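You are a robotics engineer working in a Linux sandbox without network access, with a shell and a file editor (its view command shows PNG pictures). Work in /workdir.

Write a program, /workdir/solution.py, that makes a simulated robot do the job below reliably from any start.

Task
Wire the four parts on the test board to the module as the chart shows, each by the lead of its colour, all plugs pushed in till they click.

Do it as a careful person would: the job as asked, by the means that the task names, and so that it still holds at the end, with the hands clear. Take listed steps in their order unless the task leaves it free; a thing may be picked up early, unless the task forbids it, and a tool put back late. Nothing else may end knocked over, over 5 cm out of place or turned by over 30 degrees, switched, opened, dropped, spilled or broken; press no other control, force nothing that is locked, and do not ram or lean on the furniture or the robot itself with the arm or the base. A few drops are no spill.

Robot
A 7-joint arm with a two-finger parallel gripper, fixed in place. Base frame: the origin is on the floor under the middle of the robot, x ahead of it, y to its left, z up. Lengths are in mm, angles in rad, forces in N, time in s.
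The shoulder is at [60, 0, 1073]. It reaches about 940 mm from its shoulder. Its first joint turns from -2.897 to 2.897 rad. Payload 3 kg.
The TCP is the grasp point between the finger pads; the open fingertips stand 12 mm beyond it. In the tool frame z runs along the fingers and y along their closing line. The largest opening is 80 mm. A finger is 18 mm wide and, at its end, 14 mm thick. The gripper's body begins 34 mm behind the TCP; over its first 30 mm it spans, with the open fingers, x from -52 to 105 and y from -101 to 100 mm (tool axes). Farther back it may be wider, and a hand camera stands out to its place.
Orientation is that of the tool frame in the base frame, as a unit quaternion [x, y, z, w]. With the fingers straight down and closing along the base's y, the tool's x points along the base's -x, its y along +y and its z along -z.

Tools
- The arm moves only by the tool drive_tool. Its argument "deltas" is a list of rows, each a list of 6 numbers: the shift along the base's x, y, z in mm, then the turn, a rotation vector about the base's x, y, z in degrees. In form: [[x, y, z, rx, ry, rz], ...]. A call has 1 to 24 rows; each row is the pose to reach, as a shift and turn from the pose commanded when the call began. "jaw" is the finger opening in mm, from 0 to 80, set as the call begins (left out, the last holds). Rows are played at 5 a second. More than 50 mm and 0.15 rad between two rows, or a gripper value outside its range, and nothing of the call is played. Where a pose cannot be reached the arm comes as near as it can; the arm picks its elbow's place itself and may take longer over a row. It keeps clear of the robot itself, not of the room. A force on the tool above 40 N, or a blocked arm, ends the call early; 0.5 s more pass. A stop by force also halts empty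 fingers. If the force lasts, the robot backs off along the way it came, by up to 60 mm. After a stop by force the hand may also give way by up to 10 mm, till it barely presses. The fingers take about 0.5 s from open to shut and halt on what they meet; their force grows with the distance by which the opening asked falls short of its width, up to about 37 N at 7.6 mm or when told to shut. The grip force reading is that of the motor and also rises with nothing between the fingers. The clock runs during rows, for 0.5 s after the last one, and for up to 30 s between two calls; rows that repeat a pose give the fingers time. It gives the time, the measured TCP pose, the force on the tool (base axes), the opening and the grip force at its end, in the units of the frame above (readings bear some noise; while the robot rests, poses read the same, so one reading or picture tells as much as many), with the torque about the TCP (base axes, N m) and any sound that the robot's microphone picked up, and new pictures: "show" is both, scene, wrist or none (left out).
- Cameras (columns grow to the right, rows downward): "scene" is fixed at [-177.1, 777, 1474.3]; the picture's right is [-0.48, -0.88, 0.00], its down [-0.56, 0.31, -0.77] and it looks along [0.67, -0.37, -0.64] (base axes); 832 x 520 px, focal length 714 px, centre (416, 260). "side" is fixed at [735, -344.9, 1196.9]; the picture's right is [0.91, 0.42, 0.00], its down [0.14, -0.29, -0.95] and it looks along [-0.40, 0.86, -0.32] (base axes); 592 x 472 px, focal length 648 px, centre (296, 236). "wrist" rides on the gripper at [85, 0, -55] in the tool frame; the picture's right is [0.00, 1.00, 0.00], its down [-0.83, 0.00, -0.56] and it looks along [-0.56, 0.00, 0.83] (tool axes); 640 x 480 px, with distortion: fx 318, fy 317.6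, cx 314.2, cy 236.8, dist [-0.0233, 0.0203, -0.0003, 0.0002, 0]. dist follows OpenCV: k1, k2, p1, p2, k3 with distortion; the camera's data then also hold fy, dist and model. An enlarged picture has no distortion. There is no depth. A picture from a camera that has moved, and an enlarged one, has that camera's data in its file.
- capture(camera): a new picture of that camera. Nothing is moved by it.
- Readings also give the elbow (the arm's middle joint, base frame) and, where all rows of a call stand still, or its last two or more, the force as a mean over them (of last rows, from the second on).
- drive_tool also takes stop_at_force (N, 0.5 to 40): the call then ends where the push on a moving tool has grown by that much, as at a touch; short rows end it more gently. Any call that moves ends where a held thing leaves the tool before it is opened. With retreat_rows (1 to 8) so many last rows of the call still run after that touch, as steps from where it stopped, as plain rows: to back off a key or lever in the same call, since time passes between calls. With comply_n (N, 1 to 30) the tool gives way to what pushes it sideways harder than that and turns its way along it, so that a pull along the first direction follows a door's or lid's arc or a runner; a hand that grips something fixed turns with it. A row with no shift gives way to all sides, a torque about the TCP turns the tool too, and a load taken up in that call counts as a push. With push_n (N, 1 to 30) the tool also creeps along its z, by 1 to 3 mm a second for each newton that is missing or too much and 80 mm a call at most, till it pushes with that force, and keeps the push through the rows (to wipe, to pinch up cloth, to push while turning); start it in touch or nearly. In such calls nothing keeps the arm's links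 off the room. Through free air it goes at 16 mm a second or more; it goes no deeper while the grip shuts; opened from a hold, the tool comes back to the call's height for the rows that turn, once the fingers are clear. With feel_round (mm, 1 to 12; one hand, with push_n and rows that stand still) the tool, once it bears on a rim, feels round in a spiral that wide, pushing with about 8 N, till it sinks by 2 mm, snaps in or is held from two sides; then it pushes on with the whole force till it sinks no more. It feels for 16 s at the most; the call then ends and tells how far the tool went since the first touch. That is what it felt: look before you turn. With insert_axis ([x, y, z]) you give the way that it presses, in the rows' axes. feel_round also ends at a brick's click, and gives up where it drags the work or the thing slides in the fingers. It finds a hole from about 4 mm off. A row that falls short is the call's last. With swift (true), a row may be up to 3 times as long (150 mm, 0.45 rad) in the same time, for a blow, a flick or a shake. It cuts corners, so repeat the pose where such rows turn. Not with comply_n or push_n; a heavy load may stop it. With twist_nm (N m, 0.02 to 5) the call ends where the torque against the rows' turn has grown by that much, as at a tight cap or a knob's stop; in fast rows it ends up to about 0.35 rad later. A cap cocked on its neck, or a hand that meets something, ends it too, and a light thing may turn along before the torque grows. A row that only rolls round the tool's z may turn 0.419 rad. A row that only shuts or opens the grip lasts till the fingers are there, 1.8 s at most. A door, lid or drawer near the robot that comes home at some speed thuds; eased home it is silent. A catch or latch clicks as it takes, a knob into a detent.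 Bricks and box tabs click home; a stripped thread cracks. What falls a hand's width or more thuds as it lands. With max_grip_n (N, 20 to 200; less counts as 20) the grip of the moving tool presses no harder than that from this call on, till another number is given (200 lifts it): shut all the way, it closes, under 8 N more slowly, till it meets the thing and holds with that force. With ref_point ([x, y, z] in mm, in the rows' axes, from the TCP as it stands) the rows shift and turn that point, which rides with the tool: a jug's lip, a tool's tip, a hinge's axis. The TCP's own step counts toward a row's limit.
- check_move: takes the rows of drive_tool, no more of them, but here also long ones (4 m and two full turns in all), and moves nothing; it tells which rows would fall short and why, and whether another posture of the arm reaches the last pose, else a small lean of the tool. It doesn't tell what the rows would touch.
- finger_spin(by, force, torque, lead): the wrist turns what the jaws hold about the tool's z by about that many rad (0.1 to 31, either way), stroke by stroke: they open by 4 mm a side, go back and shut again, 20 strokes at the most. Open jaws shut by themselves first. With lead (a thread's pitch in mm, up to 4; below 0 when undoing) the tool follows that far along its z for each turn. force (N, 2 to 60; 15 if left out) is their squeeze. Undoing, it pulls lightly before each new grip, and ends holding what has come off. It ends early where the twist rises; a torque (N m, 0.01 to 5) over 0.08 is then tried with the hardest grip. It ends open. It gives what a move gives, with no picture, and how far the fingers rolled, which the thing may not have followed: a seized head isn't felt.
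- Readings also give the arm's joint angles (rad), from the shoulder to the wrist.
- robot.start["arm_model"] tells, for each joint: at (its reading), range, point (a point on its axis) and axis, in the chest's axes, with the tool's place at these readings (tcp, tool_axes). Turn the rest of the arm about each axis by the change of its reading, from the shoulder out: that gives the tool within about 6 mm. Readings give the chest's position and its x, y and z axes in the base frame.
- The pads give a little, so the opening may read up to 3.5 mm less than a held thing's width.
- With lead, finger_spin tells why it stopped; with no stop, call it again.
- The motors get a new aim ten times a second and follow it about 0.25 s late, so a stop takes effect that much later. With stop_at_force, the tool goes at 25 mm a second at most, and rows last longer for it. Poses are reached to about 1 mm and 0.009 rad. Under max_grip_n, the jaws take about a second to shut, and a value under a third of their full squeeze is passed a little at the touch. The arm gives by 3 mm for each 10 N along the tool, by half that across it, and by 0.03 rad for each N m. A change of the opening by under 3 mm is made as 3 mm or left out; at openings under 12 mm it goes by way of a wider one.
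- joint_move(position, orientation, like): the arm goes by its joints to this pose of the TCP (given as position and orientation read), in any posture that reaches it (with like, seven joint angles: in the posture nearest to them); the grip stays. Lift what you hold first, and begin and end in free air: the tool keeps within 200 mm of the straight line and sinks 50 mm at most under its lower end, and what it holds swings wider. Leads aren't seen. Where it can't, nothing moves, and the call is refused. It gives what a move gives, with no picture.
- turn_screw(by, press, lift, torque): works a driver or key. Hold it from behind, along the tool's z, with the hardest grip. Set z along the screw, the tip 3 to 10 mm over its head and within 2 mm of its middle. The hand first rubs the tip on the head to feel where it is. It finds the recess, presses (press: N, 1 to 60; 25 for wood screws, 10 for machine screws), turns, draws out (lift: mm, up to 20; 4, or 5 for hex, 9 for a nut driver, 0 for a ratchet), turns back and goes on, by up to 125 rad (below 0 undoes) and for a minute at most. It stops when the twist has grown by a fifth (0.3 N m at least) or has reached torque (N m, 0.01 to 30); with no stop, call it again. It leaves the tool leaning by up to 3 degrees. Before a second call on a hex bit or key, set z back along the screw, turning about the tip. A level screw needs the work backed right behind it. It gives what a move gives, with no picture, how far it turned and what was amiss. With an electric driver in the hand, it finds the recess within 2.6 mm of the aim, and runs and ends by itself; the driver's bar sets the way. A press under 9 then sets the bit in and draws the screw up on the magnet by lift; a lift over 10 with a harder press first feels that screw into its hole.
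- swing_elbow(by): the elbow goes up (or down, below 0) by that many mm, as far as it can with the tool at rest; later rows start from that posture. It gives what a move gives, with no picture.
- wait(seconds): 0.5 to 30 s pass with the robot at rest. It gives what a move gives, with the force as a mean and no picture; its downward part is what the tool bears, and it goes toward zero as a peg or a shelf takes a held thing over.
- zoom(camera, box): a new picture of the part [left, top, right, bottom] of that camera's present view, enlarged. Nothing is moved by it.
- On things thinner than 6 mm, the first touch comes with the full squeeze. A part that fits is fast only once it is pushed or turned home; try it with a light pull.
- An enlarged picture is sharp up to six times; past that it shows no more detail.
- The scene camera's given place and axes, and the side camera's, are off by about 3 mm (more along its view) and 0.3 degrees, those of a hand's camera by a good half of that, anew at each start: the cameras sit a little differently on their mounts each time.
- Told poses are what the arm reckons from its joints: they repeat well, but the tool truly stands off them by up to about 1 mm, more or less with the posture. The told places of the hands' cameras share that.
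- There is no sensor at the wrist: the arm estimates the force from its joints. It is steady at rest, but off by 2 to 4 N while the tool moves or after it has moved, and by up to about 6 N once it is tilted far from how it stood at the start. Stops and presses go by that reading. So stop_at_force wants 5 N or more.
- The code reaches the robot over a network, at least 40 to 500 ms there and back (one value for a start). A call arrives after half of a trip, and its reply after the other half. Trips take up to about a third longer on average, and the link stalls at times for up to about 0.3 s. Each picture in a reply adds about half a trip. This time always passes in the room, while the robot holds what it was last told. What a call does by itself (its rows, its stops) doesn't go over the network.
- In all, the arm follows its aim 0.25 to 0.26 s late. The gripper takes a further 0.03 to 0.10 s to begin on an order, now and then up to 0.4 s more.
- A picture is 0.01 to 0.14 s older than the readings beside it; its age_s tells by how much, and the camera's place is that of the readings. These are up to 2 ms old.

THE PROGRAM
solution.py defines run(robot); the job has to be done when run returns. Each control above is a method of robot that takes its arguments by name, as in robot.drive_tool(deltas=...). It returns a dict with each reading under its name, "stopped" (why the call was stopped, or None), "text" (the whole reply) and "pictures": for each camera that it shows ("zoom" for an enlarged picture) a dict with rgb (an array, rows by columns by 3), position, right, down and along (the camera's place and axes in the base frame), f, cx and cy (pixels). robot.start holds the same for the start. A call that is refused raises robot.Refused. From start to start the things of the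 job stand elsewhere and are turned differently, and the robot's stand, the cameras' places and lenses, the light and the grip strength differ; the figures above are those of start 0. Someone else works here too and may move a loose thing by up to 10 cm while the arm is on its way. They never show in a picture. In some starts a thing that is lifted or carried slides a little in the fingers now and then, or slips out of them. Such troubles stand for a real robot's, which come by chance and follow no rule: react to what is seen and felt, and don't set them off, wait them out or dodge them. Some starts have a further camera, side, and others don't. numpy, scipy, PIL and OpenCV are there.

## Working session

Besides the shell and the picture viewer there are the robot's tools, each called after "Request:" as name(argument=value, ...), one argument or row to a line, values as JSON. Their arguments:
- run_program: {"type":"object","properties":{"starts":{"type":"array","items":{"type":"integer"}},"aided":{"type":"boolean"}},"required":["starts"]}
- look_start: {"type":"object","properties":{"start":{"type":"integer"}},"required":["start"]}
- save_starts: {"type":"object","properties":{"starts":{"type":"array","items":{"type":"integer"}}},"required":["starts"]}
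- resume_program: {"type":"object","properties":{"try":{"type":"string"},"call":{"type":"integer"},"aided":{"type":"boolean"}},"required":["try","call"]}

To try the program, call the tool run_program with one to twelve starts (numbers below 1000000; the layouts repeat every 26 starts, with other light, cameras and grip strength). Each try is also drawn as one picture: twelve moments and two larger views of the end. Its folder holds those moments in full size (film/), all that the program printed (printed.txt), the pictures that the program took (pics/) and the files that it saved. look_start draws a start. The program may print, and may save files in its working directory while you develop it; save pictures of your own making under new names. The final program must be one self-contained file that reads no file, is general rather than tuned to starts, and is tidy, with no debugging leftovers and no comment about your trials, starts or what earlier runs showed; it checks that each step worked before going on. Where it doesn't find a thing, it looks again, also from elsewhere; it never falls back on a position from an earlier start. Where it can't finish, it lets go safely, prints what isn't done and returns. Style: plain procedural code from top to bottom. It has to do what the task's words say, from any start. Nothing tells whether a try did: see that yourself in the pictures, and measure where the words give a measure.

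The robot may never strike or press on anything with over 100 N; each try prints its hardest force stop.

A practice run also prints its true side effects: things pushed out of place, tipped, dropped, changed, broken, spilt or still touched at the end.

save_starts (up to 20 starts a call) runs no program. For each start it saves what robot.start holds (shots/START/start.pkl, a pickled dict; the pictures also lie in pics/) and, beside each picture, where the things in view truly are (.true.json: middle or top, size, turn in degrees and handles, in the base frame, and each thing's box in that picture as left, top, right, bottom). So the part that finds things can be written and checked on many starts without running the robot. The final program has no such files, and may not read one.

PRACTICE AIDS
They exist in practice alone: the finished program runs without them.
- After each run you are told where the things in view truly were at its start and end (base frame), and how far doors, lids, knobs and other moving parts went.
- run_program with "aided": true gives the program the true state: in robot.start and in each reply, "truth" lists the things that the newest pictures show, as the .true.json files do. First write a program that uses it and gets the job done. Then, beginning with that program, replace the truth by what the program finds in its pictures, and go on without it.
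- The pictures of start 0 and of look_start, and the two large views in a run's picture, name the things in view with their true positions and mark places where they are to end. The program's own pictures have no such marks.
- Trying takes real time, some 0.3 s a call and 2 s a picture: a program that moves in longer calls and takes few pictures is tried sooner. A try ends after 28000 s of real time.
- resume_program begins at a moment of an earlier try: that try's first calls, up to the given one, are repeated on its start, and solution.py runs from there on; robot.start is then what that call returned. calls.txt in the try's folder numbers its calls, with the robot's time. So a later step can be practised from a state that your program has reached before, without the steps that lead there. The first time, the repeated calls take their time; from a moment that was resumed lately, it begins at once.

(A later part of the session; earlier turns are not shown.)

```bash
cd /workdir && cat src/60_grip.py
```

```text
# ---------------------------------------------------------------- gripping

# What the hand must keep clear of: x from, x to, y from, y to, top.
FIXTURES = [(-2000, 2000, -2000, 2000, 0), (BOARD_FRONT, 88, -BOARD_HALF, BOARD_HALF, BOARD_TOP),
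            (0, 73, -89, 89, MODULE_TOP), (40, 73, -89, 89, 80), (125, 400, -450, 450, 270),
            *(box for y in PART_Y for box in ((0, 25, y - 15, y + 15, 58), (25, 88, y - 25, y + 25, 70),
                                              (30, 60, y - 13, y + 13, 81)))]
HAND_BODY = np.vstack([grid(np.linspace(-32, 32, 5), np.linspace(-101, 101, 35), [34]),
                       grid([42, 52], [-20, -7, 7, 20], [34]), grid(np.linspace(-120, -60, 7), [-22, 0, 22], [42])])
FINGER_SECTION = np.array([(0, -12), (7, -12), (14, -12), (14, -3), (14, 6), (20, 14), (26, 22)], float)


def clearance(p, opening):
    """How far the hand in this pose stays from the table and the board; the body counts 2 mm less."""
    fingers = np.array([(x, side * (opening / 2 + y), z) for x in (-9, 9) for side in (1, -1) for y, z in FINGER_SECTION])
    boxes = np.array(FIXTURES + [(-35, 0, y - 8, y + 8, SOCKET_Z + 7) for y in state.seated], float).T

    def distance(points):
        x, y, z = place(p, points).T[..., None]
        return np.max([boxes[0] - x, x - boxes[1], boxes[2] - y, y - boxes[3], z - boxes[4]], 0).min()

    return min(distance(fingers), distance(HAND_BODY) - 2)


def hand_for(plug, held):
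    """The hand's pose that brings a held plug to a pose."""
    p = compose(plug, relative(held, pose()))
    p[3] = wrap(p[3], WRIST_MIDDLE)
    return p


def can_insert(held, y, margin=0.4):
    return np.abs(held[[3, 5]]).max() < 45 and clearance(hand_for(seated_pose(y), held), 18) > margin


def cords_round(views, colour, plug):
    """Points near a plug at which both views show the core of a cord or of another plug."""
    span = np.arange(-48, 49, 1.5)
    points = grid(plug[0] + span, plug[1] + span, np.arange(2, plug[2] + 22, 1.5))
    local = unplace(plug, points)
    points = points[(np.abs(local[:, 1]) > BODY_HALF[1] + 1) & (points[:, 2] > rest_height(points))]
    filled = np.zeros(len(points), bool)
    for name in COLOURS:
        shown, possible = [], []
        for view in views:
            pixels = project(view, points)
            on_plug = np.any([covered(pixels, project(view, place(plug, s))) for s in (1.08 * BODY, SLEEVE)], 0)
            behind = on_plug & (points[:, 2] < plug[2] + BODY_HALF[2])
            shown.append((sample(thickness_map(view, name, plug[:3]), pixels) > 1.0) & ~(on_plug & (name == colour)))
            possible.append(shown[-1] | behind)
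        filled |= np.all(possible, 0) & np.any(shown, 0)
    return points[filled]


def pinches(plug, along, yaw, pitch, roll, quarter):
    """Plain grips of one kind, from the deepest up. With a quarter turn they take the plug by top and bottom."""
    upright = compose(plug, pose(roll=quarter))
    opening = 2 * BODY_HALF[2 if quarter else 1] + 6 + 0.15 * abs(roll)
    slanted = compose(upright, pose(along, 0, 0, yaw, pitch, roll))
    slanted[3] = wrap(slanted[3], WRIST_MIDDLE)
    highest = min(14.5, 16.5 - 0.14 * abs(roll))
    if clearance(compose(slanted, pose(z=highest)), opening) < 1:
        return
    for rise in np.arange(8, highest + 0.1, 0.8):
        grip = compose(slanted, pose(z=rise))
        if clearance(grip, opening) >= 1:
            squared = compose(pose(roll=quarter), compose(pose(along, 0, 0, yaw, pitch), pose(z=rise)))
            yield SimpleNamespace(path=[grip], opening=opening, held=relative(squared, pose()), cost=rise)


def rolling_grips(plug):
    """Grips for a plug on its side: a fingertip presses on its top and rolls it over between the jaws."""
    floor = rest_height(plug)
    if abs(plug[5]) < 60 or plug[2] > floor + 13:
        return
    for yaw, side, along in itertools.product((0, 180), (1, -1), (-3, 1)):
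        foot = compose(pose(*plug[:2], floor, plug[3]), pose(along, yaw=yaw))
        foot[3] = wrap(foot[3], WRIST_MIDDLE)
        edge = compose(foot, pose(y=side * BODY_HALF[2]))
        path = []
        for angle, press in ((0, -3.0), *((angle, 2.5) for angle in range(0, 56, 5))):
            touch = place(compose(edge, pose(roll=-side * angle)), [0, -side * 5, 2 * BODY_HALF[1]]) - [0, 0, press]
            path.append(compose(pose(*touch, foot[3], 0, side * 19), pose(0, -side * 10, FINGER_TIP)))
        if min(clearance(p + pose(z=2.5), 20) for p in path) > 0:
            yield SimpleNamespace(path=path, opening=20.0, held=relative(pose(along, 0, 10, yaw), pose()), cost=9)


def ways_to_grip(plug):
    """Families of grips with their awkwardness, the easiest first."""
    ways = [(1.0, rolling_grips(plug))]
    for kind in itertools.product((-3, 0, 3, -6, -9, -12, 7, 11), (0, 180), (-10, 0, -20, 15, -30, 30, -45),
                                  (0, 7, -7, 11, -11, 14, -14, 17, -17, 21, -21, 27, -27),
                                  (0, -np.copysign(90, plug[5]))):
        ways.append((np.abs(np.add(kind, [3, 0, 10, 0, 0])) @ [0.4, 0.06, 0.3, 0.2, 0.06], pinches(plug, *kind)))
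    return sorted(ways, key=lambda way: way[0])


def in_the_way(cords, path, opening):
    """How many points of other leads lie where the fingers would be."""
    x, y, z = np.moveaxis([unplace(p, cords) for p in path], -1, 0)
    return ((np.abs(x) < 11.5) & (np.abs(y) < opening / 2 + 16) & (z > -FINGER_TIP - 2.3)).any(0).sum()


def tried_before(p):
    return sum(np.linalg.norm(p - other) < 5 for other in state.tried)


def plan_grip(plug, cords, y):
    """The best grip on a plug for the socket at y. None if there is none."""
    best, lowest, in_reach = None, np.inf, {}
    for awkwardness, grips in ways_to_grip(plug):
        if awkwardness + 8 > lowest:
            break
        for grip in grips:
            first, last = grip.path[0], grip.path[-1]
            crowd = in_the_way(cords, grip.path, grip.opening)
            cost = awkwardness + grip.cost + 6 * np.log1p(crowd / 4) + 8 * tried_before(first)
            cost += 12 * (not can_insert(grip.held, y, 2))
            if cost < lowest:
                turn = tuple(np.round(first[3:] / 15))
                if turn not in in_reach:
                    in_reach[turn] = reachable(compose(first, pose(z=30)), last)
                if in_reach[turn]:
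                    best, lowest, grip.crowd = grip, cost, crowd
                    note("    plan", cost, first, grip.held, len(grip.path), crowd)
    return best


def nudge(plug, cords):
    """Push a plug with the shut fingers to where it has more room."""
    shape = place(plug, grid(np.linspace(-BODY_HALF[0], NOSE_TIP, 8), [-6, 0, 6], [0]))
    options = []
    for heading, aside, flip in itertools.product(range(0, 360, 30), (0, 9, -9, 16, -16), (0, 180)):
        lane = compose(pose(*plug[:2], rest_height(plug) + FINGER_TIP + 1.5, plug[3] + heading), pose(y=aside))
        own = unplace(lane, shape)
        touch = own[np.abs(own[:, 1]) < 13, 0].min() - 10
        start, end = (compose(lane, pose(touch + way, yaw=flip)) for way in (-6, 32))
        start[3] = end[3] = wrap(start[3], WRIST_MIDDLE)
        goal = place(lane, own.mean(0) + [32, 0, 0])
        if min(clearance(start, 0), clearance(end, 0)) > 1 and -310 < goal[0] < max(-80, plug[0]):
            x, y, _ = unplace(lane, cords).T
            ahead = (x > touch) & (x < own[:, 0].max() + 32) & (y > own[:, 1].min() - 3) & (y < own[:, 1].max() + 3)
            swept = in_the_way(cords, np.linspace(start, end, 4), 0) + ahead.sum()
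            cost = 5 * in_the_way(cords, [start], 0) + swept + 3 * abs(aside) + 300 * tried_before(start)
            options.append((cost, start, end))
    for cost, start, end in sorted(options, key=lambda option: option[0])[:12]:
        if reachable(start + pose(z=40), start, end):
            note("EV nudge", cost, start, end)
            state.tried.append(start)
            travel(start + pose(z=40), jaw=0.0)
            drive(start, end, step=4, stop_at_force=9)
            move(hand() + pose(z=40))
            return True
    return False


def holding(held):
    """Whether the opening is that of a plug held this way."""
    return -1.7 < gap() - 2 * BODY_HALF[1 if abs(held[5]) < 45 else 2] < 0.4


def let_go():
    """Open the fingers a little and draw them out."""
    set_jaw(max(gap(), 2 * BODY_HALF[1]) + 9)
    move(compose(hand(), pose(z=40)), step=20)


def take(grip):
    """Close the fingers on a plug."""
    first = grip.path[0]
    state.tried.append(first)
    move(compose(first, pose(z=28)), jaw=float(grip.opening))
    drive(first, step=4, stop_at_force=9)
    there = np.linalg.norm(hand()[:3] - first[:3]) < 2.8
    if not there or len(grip.path) > 1 and not drive(*grip.path[1:], step=3, stop_at_force=18):
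        move(compose(first, pose(z=40)))
        raise Trouble("the fingers did not get down to the plug")
    set_jaw(0)
    if not holding(grip.held):
        let_go()
        raise Trouble("the fingers did not close on the plug's sides")
    state.tried.pop()


def carry(held, *targets):
    if not drive(*targets, step=25) or not holding(held):
        raise Trouble("the plug was lost or held back on the way")


def places_at_ease(mate, side):
    """Level poses for a plug that leave its cord in a plain U from the plug at its other end, and their strain."""
    bend = compose(pose(*mate[:2], BODY_HALF[2], mate[3]), pose(-132, 25 * side))
    for opened in range(0, 131, 10):
        yield compose(compose(bend, pose(yaw=opened * side)), pose(132, 25 * side)), opened / 10


def rest_place(job, held):
    """A clear place to lay the held plug, where its cord won't twist it and it can be gripped well."""
    places = [(pose(min(job.plug[0], -125) - back, job.plug[1], BODY_HALF[2], np.clip(wrap(job.plug[3]), -90, 90)), 30)
              for back in (0, 30, 60)]
    if job.mate is not None:
        toward = seated_pose(job.y) if job.mate[2] > SOCKET_Z - 5 else job.plug
        side = np.copysign(1, unplace(job.mate, toward[:3])[1])
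        places += list(places_at_ease(job.mate, side))
        places += [(p, strain + 15) for p, strain in places_at_ease(job.mate, -side)]
    others = any_lead(state.overview, but=job.colour)
    patch = grid(range(-24, 25, 2), range(-36, 37, 2), [-4])

    def cost(p, strain):
        usable = p[0] > -300 and abs(p[1]) < 330 and all(-115 < wrap(p[3] - yaw, WRIST_MIDDLE) < 195 for yaw in (0, held[3]))
        usable = usable and clearance(pose(*p[:2], 15, p[3] - held[3]), 26) > 1
        crowd = sample(others, project(state.overview, place(p, patch))).mean()
        repeats = sum(np.linalg.norm(p[:2] - other[:2]) < 40 for other in state.laid)
        return strain + 200 * crowd + 12 * repeats + 1000 * (not usable)

    return min(places, key=lambda option: cost(*option))[0]


def lay_down(job, held):
    """Put the held plug on the table, to be taken anew."""
    spot = rest_place(job, held)
    state.laid.append(spot)
    lowest = min(place(held, np.vstack([BODY, NOSE]))[:, 2].min(), -12)
    spot = pose(*spot[:2], 2 - lowest, wrap(spot[3] - held[3], WRIST_MIDDLE))
    note("lay down at", spot)
    if drive(lifted(hand(), CARRY_HEIGHT), lifted(spot, CARRY_HEIGHT), spot + pose(z=10), step=25):
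        drive(spot, step=3, stop_at_force=7)
    let_go()
```

```bash
cd /workdir && cat src/70_insert.py src/80_main.py src/99_dev.py
```

```text
# ---------------------------------------------------------------- plugging in

NOSE_LENGTH = NOSE_TIP - BODY_HALF[0]
STANDOFF = NOSE_LENGTH + 17
GIVE = 0.27  # mm by which the arm gives for each newton of the push
HARDEST_PUSH = 31.0


def sight(job, held):
    """From one picture of plug and socket: how the plug is held, and the pose it has when home."""
    view = look(place(hand(), place(held, [3, 0, 0])), 230)
    held = plug_in_hand(view, job.colour, held)
    if held is None:
        raise Trouble("the plug is not seen in the fingers")
    home = seated_pose(job.y)
    seen = see_sockets(view, [job.y], 3)
    note("aim", held, "socket", None if seen is None else seen[0] - [0, job.y, SOCKET_Z])
    if seen is not None and np.abs(seen[0][1:] - home[1:3]).max() < 2.5:
        home[1:3] += 0.7 * (seen[0][1:] - home[1:3])
    return held, home


def push_home(end, held):
    """Push the held plug along x, step by step, till it clicks. At the pose end the hand has it home."""
    state.clicked = False
    rest = force()[0]
    target = end + pose(x=max(hand()[0] - end[0], -NOSE_LENGTH) + 4.5)
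    for _ in range(8):
        stopped = not drive(target, step=1.5)
        push, short = rest - force()[0], end[0] - hand()[0]
        note("pushed: short", short, "push", push, "off", (hand() - end)[1:], "clicked", state.clicked)
        on_rim = push > 12 and short > NOSE_LENGTH - 1.8
        if state.clicked or stopped or on_rim or push > HARDEST_PUSH - 3 or short < -2 or not holding(held):
            break
        target[0] += min(4.0, (HARDEST_PUSH - push) * GIVE)
    drive(hand())
    return state.clicked


def plug_in(job, held):
    """Carry the held plug to its socket and push it in. False if it had to be laid down for a new grip."""
    before = hand_for(seated_pose(job.y, STANDOFF), held)
    carry(held, lifted(before, CARRY_HEIGHT) - pose(x=12), before)
    for dy, dz in ((0, 0), (0, 0), (0, 0.7), (0, -0.7), (0.9, 0), (-0.9, 0)):
        held, home = sight(job, held)
        if not can_insert(held, job.y):
            break
        end = hand_for(home + pose(y=dy, z=dz), held)
        carry(held, end - pose(x=NOSE_LENGTH + 3.5))
        if push_home(end, held):
            let_go()
            return True
        drive(hand() - pose(x=12), step=4)
        carry(held, hand_for(seated_pose(job.y, STANDOFF), held))
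    lay_down(job, held)
    return False


def is_home(colour, y):
    """Look whether a plug of this colour sits fully in the socket at y."""
    home = seated_pose(y)
    for x, across in ((-5, 0), (10, 25), (10, -25)):
        travel(pose(x, y + across, TRAVEL_HEIGHT), jaw=80.0)
        plug, share = fit_plug([look(home[:3], 200)], colour, home, home, np.array([4, 1, 0.3, 2, 1, 2.0]))
        note("socket", y, plug - home, share)
        if share > 0.5 and abs(plug[0] - home[0]) < 2:
            return True
    return False
# ---------------------------------------------------------------- the job

MOST_ROUNDS = 24


def jobs_in_view(view, colour, ends):
    """For each loose plug of a lead: its rough pose, its socket and the plug at the other end."""
    sockets = sorted(y for y in ends if y not in state.seated)
    plugs = loose_plugs(view, colour)[:len(sockets)] if sockets else []
    mates = [seated_pose(y) for y in ends if y in state.seated] or [None]
    if len(plugs) == 2:
        # The plug on the left goes to the socket on the left, so that the cord stays uncrossed.
        left = sum(turn_of(p).apply([0, 1, 0]) for p in plugs) + [0, 0.5, 0]
        plugs.sort(key=lambda p: p[:3] @ left)
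        mates = plugs[::-1]
    elif plugs:
        sockets.sort(key=lambda y: abs(y - plugs[0][1]))
    return [SimpleNamespace(colour=colour, plug=plug, y=y, mate=mate) for plug, y, mate in zip(plugs, sockets, mates)]


def choose_job(wiring):
    """Look over the table for the next plug: that of a lead already begun, else the nearest to the board."""
    def doubts(job):
        return (job.mate is None) + sum(np.linalg.norm(job.plug[:2] - p[:2]) < 15 for p in state.not_found)

    def rank(job):
        begun = job.mate is not None and job.mate[2] == SOCKET_Z
        return 600 * doubts(job) + 300 * (state.setbacks[job.y] // 2) - 400 * begun - job.plug[0]

    jobs = []
    for spot in LOOKOUTS:
        return_to(spot)
        state.overview = look()
        jobs += [job for colour, ends in wiring.items() for job in jobs_in_view(state.overview, colour, ends)]
        if any(not doubts(job) for job in jobs):
            break
    return min(jobs, key=rank, default=None)


def connect(job):
    """Take one plug and put it into its socket. False if it was only moved to where it can be taken better."""
    job.plug, views = inspect_plug(job.colour, job.plug, side=(-1) ** state.setbacks[job.y])
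    note("plug", job.colour, job.plug, "for", job.y)
    cords = cords_round(views, job.colour, job.plug)
    grip = plan_grip(job.plug, cords, job.y)
    hemmed_in = grip is None or grip.crowd > 100 and state.setbacks[job.y] % 3 < 2
    if hemmed_in and nudge(job.plug, cords):
        return False
    if grip is None:
        raise Trouble(f"there is no way to get at the {job.colour} plug")
    note("grip", grip.path[-1], grip.opening, grip.held, len(grip.path))
    take(grip)
    here, held = grip.path[-1], grip.held
    if job.plug[0] > -NOSE_TIP - 2 and job.plug[2] > SOCKET_Z - 8:
        here = here - pose(x=NOSE_LENGTH + 6)  # It sticks in a socket: draw it out first.
        carry(held, here)
    up = compose(here, pose(z=30))
    carry(held, up, pose(*lifted(up + pose(z=15), CARRY_HEIGHT + rest_height(up))[:4]))
    if can_insert(held, job.y):
        return plug_in(job, held)
    lay_down(job, held)
    return False


def free_the_hand(job):
    """After a setback: put down whatever is still held, and lift the hand."""
    if job is not None and 2 < gap() < 19 and state.reply["grasp_force"] > 8:
        lay_down(job, pose(3, 0, -12))
    drive(lifted(hand(), TRAVEL_HEIGHT), step=20)


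def wire(wiring):
    """Put in plug after plug, till all are seen to be home."""
    colours = {y: colour for colour, ends in wiring.items() for y in ends}
    for _ in range(MOST_ROUNDS):
        job = None
        try:
            job = choose_job(wiring) if len(state.seated) < len(colours) else None
            if job is None:
                state.seated = {y for y in sorted(colours) if is_home(colours[y], y)}
                if len(state.seated) == len(colours):
                    return
            elif connect(job):
                state.seated.add(job.y)
            else:
                state.setbacks[job.y] += 1
        except (Trouble, state.robot.Refused) as trouble:
            note("TROUBLE", trouble)
            print("Trying again:", trouble)
            if job is not None:
                state.setbacks[job.y] += 1
            free_the_hand(job)
    missing = sorted({colours[y] for y in colours if y not in state.seated})
    raise Trouble(f"these leads are not plugged in at both ends: {', '.join(missing) or 'not checked'}")


def init_state(robot):
    state.robot, state.reply, state.frame, state.clicked = robot, robot.start, pose(), False
    state.aim, state.gains, state.camera_shift = hand_in_base(), np.ones(3), np.zeros(3)
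    state.seated, state.setbacks, state.postures = set(), Counter(), {}
    state.tried, state.not_found, state.laid = [], [], []


def run(robot):
    init_state(robot)
    mount_camera(robot.start["pictures"]["wrist"])
    try:
        find_board()
        wire(read_chart())
        print("Done: all plugs are in their sockets.")
    except (Trouble, robot.Refused) as trouble:
        print("Not done:", trouble)
    if state.postures:
        drive(lifted(hand(), TRAVEL_HEIGHT), LOOKOUTS[0], jaw=80.0)


# ---- dev only
import pickle, time
np.set_printoptions(precision=1, suppress=True, linewidth=220)
LOG = []
def note(*a):
    t = state.reply.get("time_s", 0) if hasattr(state, "reply") else 0
    LOG.append("%3d %5.1f " % (len(REC), t) + " ".join("%.2f" % x if isinstance(x, (float, np.floating)) else str(x) for x in a))
    if OFFLINE: print(LOG[-1])
OFFLINE = False
REC = []
class Spy:
    def __init__(s, robot):
        s.robot = robot; s.start = robot.start; s.Refused = robot.Refused
    def __getattr__(s, name):
        def call(**k):
            r = getattr(s.robot, name)(**k)
            q = dict(r); q["pictures"] = {c: {**p, "rgb": cv2.imencode(".png", np.asarray(p["rgb"]))[1]} for c, p in (r.get("pictures") or {}).items()}
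            REC.append((name, k, q))
            return r
        return call
real_run = run
def run(robot):
    try:
        real_run(Spy(robot))
    finally:
        open("log.txt", "w").write("\n".join(LOG) + "\n")
        pickle.dump((robot.start, REC), open("rec.pkl", "wb"))
```

```bash
cd /workdir && python3 dev/summ.py 21; cat dev/lg.sh; cat dev/mkres.py; cat dev/e11.py; cat dev/lib.py; cat dev/build.py; ls dev runs | head -120
```

```text
2: | 20 g | 40 g | 60 r | 81 r | 101 y NUDGE P | 113 y P | 136 y | 157 b P | 178 b
5: | 20 g | 40 g P | 61 r | 81 r | 101 y | 121 y P | 142 b | 162 b
8: | 20 g T[25:the plug was lost or held back on the] | 32 g NUDGE | 44 r | 65 r | 85 g NUDGE | 96 g NUDGE | 108 y | 130 y P | 152 b | 172 b | 192 g T[196:the fingers did not get down to the p] | 203 g NUDGE | 216 g T[220:the fingers did not get down to the p] | 227 g NUDGE | 238 g NUDGE | 250 g T[254:the fingers did not get down to the p] | 261 g(-144,-31,6,97,-11,-1) NUDGE | 274 g | 294 g T[301:the plug is not seen in the fingers] LAY | 312 g S-63(2.7,0.1,0.04) S-63(0.8,0.2,0.05) S-63(0.6,0.0,0.03) S63(-1.3,0.0,0.12) S63(0.0,-0.5,0.13) S63(-1.6,-0.4,0.14) S155(0.0,0.0,0.00) S155(0.0,0.0,0.00) S155(0.0,0.0,0.00) | 360 y(-13,60,42,9,0,0) T[366:the plug was lost or held back on the] LAY ELBOW374 T[375:the hand met something on its way] | 382 y(-16,59,44,10,4,0)
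9: | 20 g a | 49 g(-141,0,8,86,2,89) ROLL | 70 r | 90 r(-151,71,7,-94,0,-90) ROLL | 112 y | 132 y | 152 b P | 173 b
16: | 20 g | 40 g | 60 r P | 81 r P | 102 b | 122 b P | 143 y | 163 y
17: | 20 g | 40 g(-134,-17,8,99,0,-89) ROLL P | 62 r | 82 r | 102 b P | 123 b P | 144 y | 164 y
18: | 20 g | 40 g P | 61 r | 81 r | 101 y | 121 y P | 142 b P | 163 b S-255(-0.0,-3.3,0.84)
19: | 20 r | 40 r | 60 g | 80 g | 100 b P | 121 b | 141 y | 161 y
20: | 44 g | 64 g P | 85 r | 105 r | 127 y | 150 y | 170 b P | 191 b
22: | 20 r a LAY | 39 g a | 69 g | 89 r | 109 r(-268,206,9,-94,8,-89) ROLL T[116:the fingers did not close on the plug] P | 124 r(-261,205,9,-90,7,89) ROLL T[131:the fingers did not close on the plug] P | 139 r(-254,206,7,-85,4,-89) ROLL T[145:the plug was lost or held back on the] LAY | 156 r(-100,96,10,-35,13,89) ROLL T[163:the fingers did not close on the plug] | 170 b | 190 b P | 211 y | 231 y | 251 r(-103,98,11,-34,13,88) LAY | 267 r(-202,98,10,-73,0,-61) ROLL T[274:the fingers did not close on the plug] | 281 r(-194,99,9,-75,0,-68) ROLL a LAY | 300 r S-63(2.8,0.0,0.04) S-63(1.1,0.1,0.05) S-63(1.1,0.0,0.03) S155(0.0,0.0,0.00) S155(0.0,0.0,0.00) S155(2.6,-0.0,0.05) | 344 b(-56,34,24,196,-48,-40) LAY | 360 b(-68,-63,11,-26,15,10) | 380 b(-225,128,9,3,10,2) NUDGE | 393 b(-246,132,11,49,11,11) a LAY | 411 b NUDGE | 423 b NUDGE | 436 b T[440:the fingers did not get down to the p]
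#!/bin/bash
# lg.sh run_start from to [regex to drop]
IFS=_ read a b <<< $1
awk -v c=$2 -v d=$3 '$1>=c && $1<=d' /workdir/runs/$(printf %03d $a)_start$b/log.txt | grep -vE "${4:-  fit|  held|check|plan|loose}" | sed -e 's/  */ /g' -e 's/ None//g' -e 's/\[ /[/g' | cut -c1-${W:-150}
# mkres.py 11_9:36:255,21 ...  -> dev/res.py with resume(robot) that restores state for resumed practice runs
import sys;sys.path.insert(0,'/workdir/dev');from lib import *
exec(source(),globals())
T={}
for a in sys.argv[1:]:
    k,c,seated=(a.split(':')+[''])[:3];start,rec,L,view_at=setup(k,globals())
    r=rec[int(c)-1][2];assert 'position' in r,(a,rec[int(c)-1][0])
    T[round(r['time_s'],1)]=dict(frame=state.frame.tolist(),shift=state.camera_shift.tolist(),gains=state.gains.tolist(),seated=[float(y) for y in seated.split(',') if y],
      lens={n:np.asarray(getattr(state.lens,n)).tolist() for n in('axes','eye','focal','centre','dist')})
open('/workdir/dev/res.py','w').write('RES=%r\n'%T+'''
WIRING={"yellow":(63.,-155.),"red":(21.,255.),"green":(-21.,-255.),"blue":(-63.,155.)}
def resume(robot):
    R=RES[min(RES,key=lambda t:abs(t-robot.start["time_s"]))]
    init_state(robot)
    state.frame,state.camera_shift,state.gains,state.seated=np.array(R["frame"]),np.array(R["shift"]),np.array(R["gains"]),set(R["seated"])
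    state.lens=SimpleNamespace(image=np.zeros((480,640,3)),**{k:np.array(v) for k,v in R["lens"].items()})
    note("sockets",state.frame);note("camera shift",state.camera_shift)
''')
def see(colour, guess):
    plug, views = inspect_plug(colour, guess, 1)
    note("EV plug", plug)
    return plug

def rolling_path(plug, side, lean=22.0, opening=20.0, press=2.5, a=5.5):
    pivot = compose(pose(*plug[:2], 0, plug[3]), pose(-3, side * 7))
    path = []
    for angle in np.linspace(0, 58, 7):
        contact = compose(compose(pivot, pose(roll=-side * angle)), pose(0, -side * a, 16))
        path.append(compose(pose(*contact[:2], contact[2] - press, plug[3], 0, side * lean), pose(0, -side * opening / 2, 12.2)))
    return path

def run(robot):
    resume(robot)
    job = choose_job(WIRING)
    plug = see(job.colour, job.plug)
    side = np.sign(unplace(plug * [1, 1, 1, 1, 0, 0], job.mate[:3])[1]) * SIDE
    path = rolling_path(plug, side)
    note("clear", [round(clearance(p, 20), 1) for p in path])
    move(compose(path[0], pose(z=28)), jaw=20.0)
    drive(path[0] + pose(z=5), step=4, stop_at_force=9)
    for p in path:
        drive(p)
        look(plug[:3], 200)
    set_jaw(0)
    look(plug[:3], 200)
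    let_go()
SIDE = -1
import glob,pickle,sys,cv2,numpy as np
def source(extra=()):
    files=[f for f in sorted(glob.glob('/workdir/src/*.py')) if '99_' not in f]
    return '\n\n'.join(open(f).read() for f in files+list(extra))+open('/workdir/src/99_dev.py').read().split('real_run = run')[0]+'\nOFFLINE=True\n'
def rundir(k):
    a,b=str(k).split('_');return '/workdir/runs/%03d_start%s'%(int(a),b)
def load_rec(k):
    start,rec=pickle.load(open(rundir(k)+'/rec.pkl','rb'))
    for n,a,r in rec:
        for p in r['pictures'].values(): p['rgb']=cv2.imdecode(p['rgb'],1)
    return start,rec
class End(BaseException): pass
class Replay:
    class Refused(Exception): pass
    def __init__(s,k,stop=None):
        s.start,s.rec=load_rec(k);s.i=0;s.stop=stop or len(s.rec)
    def __getattr__(s,name):
        def call(**k):
            if s.i>=s.stop: raise End()
            n,a,r=s.rec[s.i]
            if n!=name: print('replay differs at',s.i+1,n,name);raise End()
            s.i+=1;return r
        return call
def pics(k,calls):
    _,rec=load_rec(k);return [list(next(r for _,_,r in rec[c-1::-1] if r['pictures'])['pictures'].values())[0]['rgb'] for c in calls]
def sheet(ims,cols=3,size=(640,480),out='/workdir/view/m.png',flip=True):
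    ims=[cv2.resize(np.ascontiguousarray(np.clip(i,0,255).astype(np.uint8)[::-1,::-1] if flip else np.clip(i,0,255).astype(np.uint8)),size,interpolation=cv2.INTER_AREA) for i in ims]
    ims=[i if i.ndim==3 else np.dstack([i]*3) for i in ims]
    ims+=[ims[0]*0]*(-len(ims)%cols)
    cv2.imwrite(out,np.vstack([np.hstack(ims[i:i+cols]) for i in range(0,len(ims),cols)])[:,:,::-1])
import re
def setup(k,G):
    """set G['state'] from run k; returns start, rec, view_at(call)"""
    st=G['state'];start,rec=load_rec(k);L=open(rundir(k)+'/log.txt').read()
    st.reply,st.frame,st.seated,st.tried=start,G['pose'](),set(),[]
    if 'wrist' in (start.get('pictures') or {}): G['mount_camera'](start['pictures']['wrist'])
    else:
        R={};exec(open('/workdir/dev/res.py').read(),R);r=R['RES'][min(R['RES'],key=lambda t:abs(t-start['time_s']))]
        st.lens=G['SimpleNamespace'](image=np.zeros((480,640,3)),**{k:np.array(v) for k,v in r['lens'].items()})
    st.frame=np.array(re.findall(r'sockets \[(.*?)\]',L)[-1].split(),float)
    st.camera_shift=np.array(re.findall(r'shift \[(.*?)\]',L)[-1].split(),float);st.gains=np.ones(3)
    def view_at(c):
        while not rec[c-1][2]['pictures']: c-=1
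        st.reply=next(r for _,_,r in rec[c-1::-1] if 'position' in r)
        return G['hand_view'](list(rec[c-1][2]['pictures'].values())[0])
    v=view_at(4);tab=np.median(G['sample'](v.image,G['project'](v,G['grid'](np.arange(-250,-60,10),np.arange(-250,250,10),[0]))),0);st.gains=tab.mean()/tab
    return start,rec,L,view_at
def draw(G,v,plugs,gain=1.):
    im=np.clip(v.image*gain,0,255).astype(np.uint8).copy()
    for p in plugs:
        for s in ('BODY','NOSE'):
            px=G['project'](v,G['place'](p,G[s]));cv2.polylines(im,[np.int32(px[G['hull_of'](px)]*16)],True,(255,0,255),1,cv2.LINE_AA,4)
    return im
import glob,sys,re
final='final' in sys.argv
extra=[a for a in sys.argv[1:] if a.endswith('.py')]
files=[f for f in sorted(glob.glob('/workdir/src/*.py')) if '99_' not in f]
s='\n\n\n'.join(open(f).read().strip('\n') for f in files+extra)+'\n'
if final: s=''.join(l for l in s.splitlines(True) if not l.lstrip().startswith('note('))
else: s+=open('/workdir/src/99_dev.py').read()
compile(s,'solution','exec')
open('/workdir/solution.py','w').write(s);print(len(s.splitlines()),'lines')
dev:
base.py
boards.json
build.py
coarse.py
e1.py
e10.py
e11.py
e2.py
e3.py
e4.py
geo.py
inhand.py
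lg.sh
lib.py
m1.py
mkres.py
mont.py
res.py
show.py
summ.py
t1.py
t10.py
t11.py
t12.py
t13.py
t2.py
t3.py
t4.py
t5.py
t6.py
t7.py
t8.py
t9.py
tab.py

runs:
003_start0
004_start0
005_start0
006_start0
007_start13
007_start16
007_start19
007_start20
007_start22
007_start4
008_start1
008_start10
008_start15
008_start21
008_start24
008_start25
008_start3
008_start7
009_start0
009_start3
009_start4
010_start0
010_start10
010_start15
010_start21
010_start3
010_start7
011_start1
011_start10
011_start11
011_start12
011_start13
011_start14
011_start2
011_start4
011_start5
011_start6
011_start8
011_start9
012_start9
013_start9
014_start9
015_start9
016_start8
017_start9
018_start9
019_start9
020_start9
021_start16
021_start17
021_start18
021_start19
021_start2
021_start20
021_start22
021_start5
021_start8
021_start9
```

```bash
cd /workdir && grep -v -E "  fit|  held|   check|loose|    plan" runs/021_start22/log.txt | cut -c1-210 | sed -n 20,150p
```

```text
 22  32.5    play 4 {'jaw': 24.1} -> [-75.9  62.7  48.4 -93.8   0.4  14.6] F [-2.   2.4  1.7] gap 23.90 None None 
 23  35.1    play 9 {'stop_at_force': 9} -> [-68.9  62.9  20.9 -93.7   0.4  14.5] F [-0.7  1.3  1.5] gap 23.90 None None 
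 24  36.6    play 3 {'jaw': 0.0} -> [-68.9  62.9  21.3 -93.7   0.4  14.5] F [-1.1  1.3  2.7] gap 16.10 None None 
 25  38.3    play 5 {} -> [-76.8  62.6  75.4 -94.    0.    0. ] F [-1.6 -0.4 -0.5] gap 16.00 None None 
 26  42.0    play 15 {} -> [-42.7 254.5  55.7   0.1   0.3  -0.1] F [-1.1  1.1  1. ] gap 16.00 None None 
 27  42.0 aim [  3.7  -1.  -14.   -0.1  -1.5 -16.8] socket [ 0.  -0.2  0.3]
 27  42.0 lay down at [-257.1  189.6   25.   192.6    0.     0. ]
 28  47.5    play 21 {} -> [-207.7  204.9   75.4  147.8    0.1    0.1] F [-0.8  0.6 -0.2] gap 15.50 None None 
 29  50.0    play 9 {} -> [-256.7  189.7   35.4  192.6   -0.2    0.1] F [-1.6  1.3  0. ] gap 15.50 None None 
 30  51.7    play 5 {'stop_at_force': 7} -> [-257.2  189.8   24.8  192.6   -0.3    0.1] F [-3.   1.   0.7] gap 15.50 None None 
 31  53.2    play 3 {'jaw': 25.0} -> [-257.1  189.8   24.8  192.6    0.1    0.1] F [-2.3  1.3  0.5] gap 25.50 None None 
 32  54.6    play 3 {} -> [-257.3  189.6   64.3  192.6    0.1    0.1] F [-1.8  0.8  0.1] gap 25.50 None None 
 33  59.5    play 21 {'jaw': 80.0} -> [-156.5   51.4  247.7   52.    14.6   -0. ] F [-3.3 -0.1  0.8] gap 79.90 None None 
 34  61.8    play 8 {'jaw': 80.0} -> [-119.9    0.2  300.4    0.2   20.    -0. ] F [-4.2  0.5 -0.4] gap 79.90 None None 
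 36  66.9    play 17 {'jaw': 60.0} -> [-172.2  -45.2  106.7  112.7   -0.1    0. ] F [-0.8  1.7 -0.7] gap 60.10 None None 
 38  68.8    play 4 {'jaw': 60.0} -> [-99.5 -77.4  67.2 112.6  -0.1   0. ] F [-1.8  1.4  1.6] gap 60.10 None None 
 39  68.8 plug green [-98.4 -73.9   6.9 112.1   0.6  -0.4] for -255.00
 41  68.8 grip [-99.5 -77.5  18.7 112.1   0.6 -11.4] 23.65 [  3.   0. -12.   0.   0.   0.] 1
 42  71.6    play 3 {'jaw': 23.65} -> [-104.4  -79.2   46.   112.2    0.6  -11.4] F [-1.6 -0.2  1.3] gap 23.90 None None 
 43  73.9    play 8 {'stop_at_force': 9} -> [-99.1 -77.6  18.8 112.2   0.6 -11.4] F [0.2 0.6 0.6] gap 23.90 None None 
 44  75.4    play 3 {'jaw': 0.0} -> [-99.2 -77.7  19.2 112.2   0.6 -11.4] F [0.1 0.4 1.5] gap 15.80 None None 
 45  77.2    play 5 {} -> [-105.3  -79.2   75.2  112.2    0.1   -0.2] F [-2.6  1.3 -0.9] gap 15.80 None None 
 46  81.3    play 17 {} -> [ -42.5 -254.7   53.6   -0.     0.1   -0.1] F [-2.1  1.6  0. ] gap 15.70 None None 
 47  81.3 aim [  4.2   0.4 -12.8  -0.4  -0.1   8.6] socket [ 0.   0.  -0.1]
 48  83.2    play 3 {} -> [ -29.7 -253.8   54.3    0.2    0.3   -8.6] F [-1.5  0.9 -0.5] gap 15.70 None None 
 49  85.3    play 7 {} -> [ -24.  -253.1   54.9    0.2    0.5   -8.6] F [-11.6   3.5   4.7] gap 15.00 None None 
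 49  85.3 pushed: short 6.85 push 10.11 off [ 0.3  0.3 -0.1  0.3 -0. ] clicked False
 50  86.8    play 4 {} -> [ -23.7 -253.1   55.1    0.3    1.    -8.4] F [-25.8   6.5   9. ] gap 15.00 None None 
 50  86.8 pushed: short 6.57 push 24.32 off [ 0.3  0.5 -0.1  0.8  0.2] clicked False
 51  88.1    play 3 {} -> [ -23.5 -253.2   55.     0.3    1.1   -8.4] F [-27.6   6.    9.4] gap 15.00 None None 
 51  88.1 pushed: short 6.36 push 26.16 off [ 0.3  0.4 -0.1  0.9  0.3] clicked False
 52  89.2    play 2 {} -> [ -22.8 -253.2   54.9    0.3    1.3   -8.4] F [-29.7   5.6   8.9] gap 15.00 None None 
 52  89.2 pushed: short 5.65 push 28.21 off [ 0.3  0.3 -0.1  1.1  0.2] clicked False
 53  90.3    play 2 {} -> [ -23.  -253.1   54.9    0.3    1.2   -8.3] F [-2.4  0.4  0.7] gap 15.00 None None 
 54  92.1    play 5 {} -> [ -35.  -253.2   55.     0.3    1.2   -8.3] F [-1.1  0.9  0.3] gap 15.00 None None 
 55  93.2    play 2 {} -> [ -43.5 -253.5   54.8    0.2    0.2   -8.5] F [-1.6 -1.   1.1] gap 15.00 None None 
 56  93.2 aim [  2.9   0.2 -13.   -0.5  -0.4   0.5] socket [ 0.   0.1 -0.1]
 57  95.0    play 3 {} -> [ -28.5 -255.2   55.5    0.3    0.3   -0.7] F [-2.3 -0.6 -0.1] gap 15.00 None None 
 58  97.1    play 7 {} -> [ -22.1 -254.8   54.7    0.4    0.7   -0.7] F [-9.2  2.1  2.1] gap 15.00 None None 
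 58  97.1 pushed: short 6.26 push 6.86 off [ 0.3 -0.3 -0.1  0.3 -0.2] clicked False
 59  98.7    play 4 {} -> [ -20.1 -254.9   54.9    0.6    0.8   -0.3] F [-15.3   3.    3.6] gap 15.00 None None 
 59  98.7 pushed: short 4.28 push 12.94 off [ 0.2 -0.1  0.1  0.4  0.2] clicked False
 60 100.2    play 4 {} -> [ -15.7 -254.8   54.9    0.5    0.8   -0.3] F [-13.8   2.5   3.4] gap 15.00 None snap 
 60 100.2 pushed: short -0.18 push 11.45 off [ 0.2 -0.1 -0.   0.4  0.2] clicked True
 61 101.3    play 2 {} -> [ -15.7 -254.8   55.     0.3    0.7   -0.3] F [-1.8  0.4 -0.3] gap 15.00 None None 
 62 102.8    play 3 {'jaw': 25.0} -> [ -15.7 -254.8   55.     0.3    0.7   -0.3] F [-1.8  0.5 -0.8] gap 25.10 None None 
 63 104.4    play 4 {} -> [ -15.2 -254.9   94.7    0.3    0.7   -0.3] F [-1.5  1.2 -1.3] gap 25.10 None None 
 64 107.3    play 11 {'jaw': 80.0} -> [-120.4   -0.4  300.3   -0.1   20.    -0.1] F [-2.2  0.8  0.2] gap 79.90 None None 
 66 112.3    play 17 {'jaw': 60.0} -> [-215.8  -64.7  106.9  112.7   -0.1    0.1] F [-1.6 -0.5  1.7] gap 60.10 None None 
 68 114.2    play 4 {'jaw': 60.0} -> [-143.2  -97.4   67.1  112.6   -0.1    0.2] F [-0.9 -0.1  1.2] gap 60.10 None None 
 69 114.2 plug green [-144.5  -93.9    6.7  114.9   -0.6    0.4] for -21.00
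 70 114.2 grip [-142.5  -98.1   15.3  114.8  -10.6    0.4] 22.00 [ 3.   0.  -9.3  0.  10.   0. ] 1
 71 116.5    play 3 {'jaw': 22.0} -> [-139.6 -102.3   42.8  114.9  -10.7    0.1] F [-2.4 -0.8 -0.2] gap 22.00 None None 
 72 118.8    play 8 {'stop_at_force': 9} -> [-142.6  -98.1   14.7  114.9  -10.6    0.2] F [-1.4  0.3  0.8] gap 22.00 None None 
 73 120.9    play 3 {'jaw': 0.0} -> [-142.6  -98.3   14.9  114.9  -10.6    0.2] F [-1.3  0.2  0.9] gap 15.40 None None 
 74 122.7    play 5 {} -> [-139.9 -102.8   75.5  114.6   -0.    -0.2] F [-1.9  0.5  0.1] gap 15.40 None None 
 75 127.2    play 19 {} -> [-43.6 -20.7  50.3   0.3 -10.    0.2] F [-1.8  2.   0.8] gap 15.30 None None 
 76 127.2 aim [ 4.  -0.1 -9.5  0.1  6.7 -1.3] socket [ 0.  -0.1  0.4]
 77 128.8    play 2 {} -> [-30.9 -21.2  51.4  -0.1  -6.8   1.2] F [-1.3  1.1  0. ] gap 15.30 None None 
 78 130.9    play 7 {} -> [-24.3 -21.1  50.7  -0.1  -6.7   1.2] F [-6.9  1.8  2.4] gap 15.30 None None 
 78 130.9 pushed: short 6.16 push 5.51 off [ 0.1 -0.5  0.1  0.  -0.1] clicked False
 79 132.4    play 4 {} -> [-22.1 -20.9  50.7  -0.1  -6.4   1.2] F [-12.2   2.1   4.5] gap 15.30 None None 
 79 132.4 pushed: short 3.97 push 10.89 off [ 0.3 -0.5  0.1  0.3 -0.1] clicked False
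 80 134.0    play 4 {} -> [-17.2 -20.9  50.6  -0.1  -6.6   1.2] F [-11.5   1.1   3.9] gap 15.30 None snap 
 80 134.0 pushed: short -0.91 push 10.11 off [ 0.2 -0.6  0.1  0.1 -0. ] clicked True
 81 135.1    play 2 {} -> [-17.2 -20.9  50.6  -0.3  -6.6   1.3] F [-1.8  0.5  1.3] gap 15.30 None None 
 82 136.7    play 3 {'jaw': 25.0} -> [-17.2 -20.9  50.6  -0.3  -6.6   1.3] F [-1.4  0.6  1.3] gap 25.30 None None 
 83 138.2    play 4 {} -> [-21.7 -21.8  90.6  -0.1  -6.6   1.2] F [-1.2  0.5 -0.2] gap 25.30 None None 
 84 140.6    play 8 {'jaw': 80.0} -> [-119.9   -0.1  300.1    0.2   20.    -0. ] F [-2.4  0.7  0.3] gap 79.90 None None 
 86 145.4    play 16 {'jaw': 60.0} -> [-213.    29.2  107.2 -105.1    0.3    0.1] F [-2.2  0.5  0.5] gap 60.10 None None 
 88 147.5    play 5 {'jaw': 60.0} -> [-144.9   70.6   67.  -105.     0.2    0.1] F [ 0.8 -0.4  0.9] gap 60.10 None None 
 89 147.5 plug red [-144.1   68.9    7.1  -99.1    0.6    0. ] for 255.00
 90 147.5 grip [-143.4   73.2   15.   -99.1   -9.4    0. ] 22.00 [ 3.   0.  -8.5  0.  10.   0. ] 1
 91 149.8    play 3 {'jaw': 22.0} -> [-142.7   78.3   42.2  -99.1   -9.3    0.2] F [-1.2  2.1 -1. ] gap 22.00 None None 
 92 152.2    play 8 {'stop_at_force': 9} -> [-143.1   73.3   14.4  -99.1   -9.3    0.2] F [-0.4  1.6 -1.4] gap 22.00 None None 
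 93 153.7    play 3 {'jaw': 0.0} -> [-143.1   73.3   14.5  -99.1   -9.3    0.2] F [-0.3  1.7 -1.3] gap 15.40 None None 
 94 155.5    play 5 {} -> [-142.8   77.5   75.8  -98.9   -0.1    0.1] F [0.4 0.1 1.5] gap 15.40 None None 
 95 159.6    play 17 {} -> [-44.  255.2  49.9  -0.2 -10.3  -0. ] F [-0.6  2.4  0.2] gap 15.50 None None 
 96 159.6 aim [ 4.2 -0.  -8.8 -0.1  8.6  0.7] socket [0.  0.1 0.7]
 97 161.1    play 2 {} -> [-31.3 255.1  49.8   0.   -8.5  -0.7] F [-0.8  1.3  0. ] gap 15.50 None None 
 98 163.2    play 7 {} -> [-24.5 255.3  50.1   0.   -8.3  -0.7] F [-7.1  2.6 -0.7] gap 15.50 None None 
 98 163.2 pushed: short 6.06 push 6.22 off [ 0.1 -0.5 -0.1  0.3 -0. ] clicked False
 99 164.8    play 4 {} -> [-22.4 255.8  49.9   0.   -8.2  -0.7] F [-11.    1.9   0. ] gap 15.50 None None 
 99 164.8 pushed: short 3.94 push 10.18 off [ 0.7 -0.7 -0.2  0.4  0. ] clicked False
100 166.3    play 4 {} -> [-17.4 256.   49.8   0.1  -8.2  -0.7] F [-10.    2.    0.1] gap 15.40 None snap 
100 166.3 pushed: short -1.01 push 9.19 off [ 0.8 -0.8 -0.   0.4  0. ] clicked True
101 167.5    play 2 {} -> [-17.4 256.   49.8   0.1  -8.2  -0.7] F [-1.6  2.2 -0.2] gap 15.40 None None 
102 168.8    play 3 {'jaw': 25.0} -> [-17.4 256.   49.7   0.1  -8.2  -0.7] F [-1.3  1.8 -0.1] gap 25.30 None None 
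103 170.1    play 3 {} -> [-23.  256.6  89.1   0.1  -8.3  -0.7] F [-0.6  2.3  0.9] gap 25.30 None None 
104 173.1    play 11 {'jaw': 80.0} -> [-119.7    0.3  300.3    0.    19.7   -0. ] F [-1.8  0.8  0.1] gap 79.70 None None 
106 177.5    play 15 {'jaw': 60.0} -> [-221.8  146.5  106.9  -97.4   -0.1   -0.1] F [-1.8  0.8  0.8] gap 59.60 None None 
108 179.4    play 4 {'jaw': 60.0} -> [-269.2  210.9   67.6  -97.4   -0.1   -0.1] F [-1.8  2.3 -0.2] gap 59.60 None None 
109 179.4 plug red [-268.2  206.1    9.6  -94.7    8.   -89.2] for 21.00
110 179.4 grip [-264.1  208.8   19.1  -94.7    0.    19. ] 20.00 [  3.   0. -10.   0.   0.   0.] 13
111 182.0    play 4 {'jaw': 20.0} -> [-288.   210.3   53.8  -95.     0.1   18.9] F [1. 3. 1.] gap 19.70 None None 
112 184.3    play 8 {'stop_at_force': 9} -> [-279.7  209.5   27.5  -94.9    0.    18.9] F [-0.2  1.8  1.1] gap 19.70 None None 
113 187.9    play 14 {'stop_at_force': 18} -> [-264.3  208.4   19.   -94.4    0.1   18.9] F [-1.2  3.3  2.2] gap 19.70 None None 
114 189.4    play 3 {'jaw': 0.0} -> [-264.3  208.4   18.9  -94.4    0.1   18.9] F [-1.2  2.9  1.3] gap 13.30 None None 
115 191.1    play 3 {'jaw': 25.0} -> [-263.8  208.3   19.8  -94.4    0.1   18.9] F [1.1 2.3 3.2] gap 24.60 None None 
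116 192.6    play 4 {} -> [-277.   209.1   56.8  -94.4    0.1   18.9] F [-1.1  2.1  0.3] gap 25.30 None None 
116 192.6 TROUBLE the fingers did not close on the plug's sides
117 194.2    play 4 {} -> [-277.1  208.8  105.   -94.4    0.1   18.9] F [-0.8  1.8 -0.1] gap 25.30 None None 
118 197.9    play 15 {'jaw': 80.0} -> [-120.4   -0.5  299.8   -0.    20.1    0.2] F [-1.1  0.1 -0.9] gap 79.90 None None 
119 199.8 POSTURE [ 1.3  0.5 -0.6  1.4  0.3  1.6 -0.1] -> [0.848, 0.469, -0.005, 1.447, 0.028, 1.574, 0.054] [-120.3   -0.7  299.5   -0.    20.1    0.2]
121 204.1    play 14 {'jaw': 60.0} -> [-317.7  152.9  107.5  -89.8    0.1    0.2] F [-1.   0.8 -0.3] gap 59.90 None None 
123 206.1    play 5 {'jaw': 60.0} -> [-262.2  210.9   67.4  -89.8    0.2   -0.2] F [-1.   2.4  0.6] gap 59.90 None None 
124 206.1 plug red [-261.3  205.9    9.3  -90.5    7.    89.9] for 21.00
125 206.1 grip [-257.5  208.8   19.1  -90.5    0.    19. ] 20.00 [  3.   0. -10.   0.   0.   0.] 13
126 208.7    play 4 {'jaw': 20.0} -> [-281.9  209.4   54.3  -90.8   -0.1   19. ] F [-0.8  1.8  0.6] gap 19.90 None None 
127 211.2    play 9 {'stop_at_force': 9} -> [-272.6  208.7   27.2  -90.7   -0.1   19. ] F [-0.5  2.1  0.9] gap 19.90 None None 
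128 214.7    play 14 {'stop_at_force': 18} -> [-257.6  208.5   19.1  -90.7   -0.1   18.9] F [-0.5  2.2  1.6] gap 19.90 None None 
129 216.3    play 3 {'jaw': 0.0} -> [-257.7  208.5   19.9  -90.7   -0.1   19. ] F [-0.6  2.1  4.1] gap 13.30 None None 
130 217.8    play 3 {'jaw': 25.0} -> [-257.6  208.3   19.8  -90.7   -0.1   18.9] F [0.  1.7 4.5] gap 25.10 None None 
131 219.4    play 4 {} -> [-270.6  208.3   57.3  -90.7   -0.1   18.9] F [0.5 1.9 1.4] gap 25.30 None None 
131 219.4 TROUBLE the fingers did not close on the plug's sides
132 220.9    play 4 {} -> [-270.8  208.1  104.8  -90.5   -0.1   18.9] F [-1.3  3.1  1.3] gap 25.30 None None 
133 224.5    play 14 {'jaw': 80.0} -> [-120.4   -0.1  300.     0.    20.4    0.1] F [-2.9  0.5 -0.8] gap 79.80 None None 
134 226.2 POSTURE [ 1.2  0.5 -0.5  1.4  0.2  1.6 -0.1] -> [0.855, 0.473, -0.012, 1.442, 0.03, 1.583, 0.051] [-120.6   -0.4  299.9    0.    20.5    0.3]
136 230.4    play 14 {'jaw': 60.0} -> [-199.6  154.4  106.8  -90.     0.     0. ] F [0.2 1.1 0.5] gap 59.80 None None 
138 232.3    play 4 {'jaw': 60.0} -> [-255.1  212.    67.3  -90.1   -0.1   -0.2] F [-0.5  0.9  0.3] gap 59.80 None None 
139 232.3 plug red [-254.7  206.2    7.6  -85.     4.9  -89.2] for 21.00
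140 232.3 grip [-251.1  209.5   19.1  -85.     0.    19. ] 20.00 [  3.   0. -10.   0.   0.   0.] 13
141 234.9    play 4 {'jaw': 20.0} -> [-275.4  207.6   54.   -85.1   -0.1   19. ] F [-0.1  2.2  1.9] gap 19.70 None None 
142 237.4    play 9 {'stop_at_force': 9} -> [-266.5  208.3   27.7  -85.1   -0.1   19. ] F [0.9 1.6 0.7] gap 19.70 None None 
143 241.5    play 14 {'stop_at_force': 18} -> [-251.1  208.9   19.   -85.1    0.    18.9] F [0.3 1.7 0.5] gap 20.00 None None 
144 242.8    play 3 {'jaw': 0.0} -> [-250.9  209.4   20.6  -85.2   -0.    19. ] F [0.4 1.3 3.7] gap 14.40 None None 
145 244.7    play 6 {} -> [-261.1  208.8   74.6  -85.1    0.3    0. ] F [-1.1  1.3  0.5] gap 13.40 None None 
145 244.7 TROUBLE the plug was lost or held back on the way
145 244.7 lay down at [-100.7  103.2   21.   -60.     0.     0. ]
146 247.9    play 12 {} -> [-100.4  102.6   31.   -60.     0.1   -0.1] F [-1.6  0.5  1.4] gap 13.40 None None 
147 249.6    play 5 {'stop_at_force': 7} -> [-100.7  103.1   21.3  -60.     0.1   -0.2] F [-1.6 -0.4  0.4] gap 13.40 None None 
```

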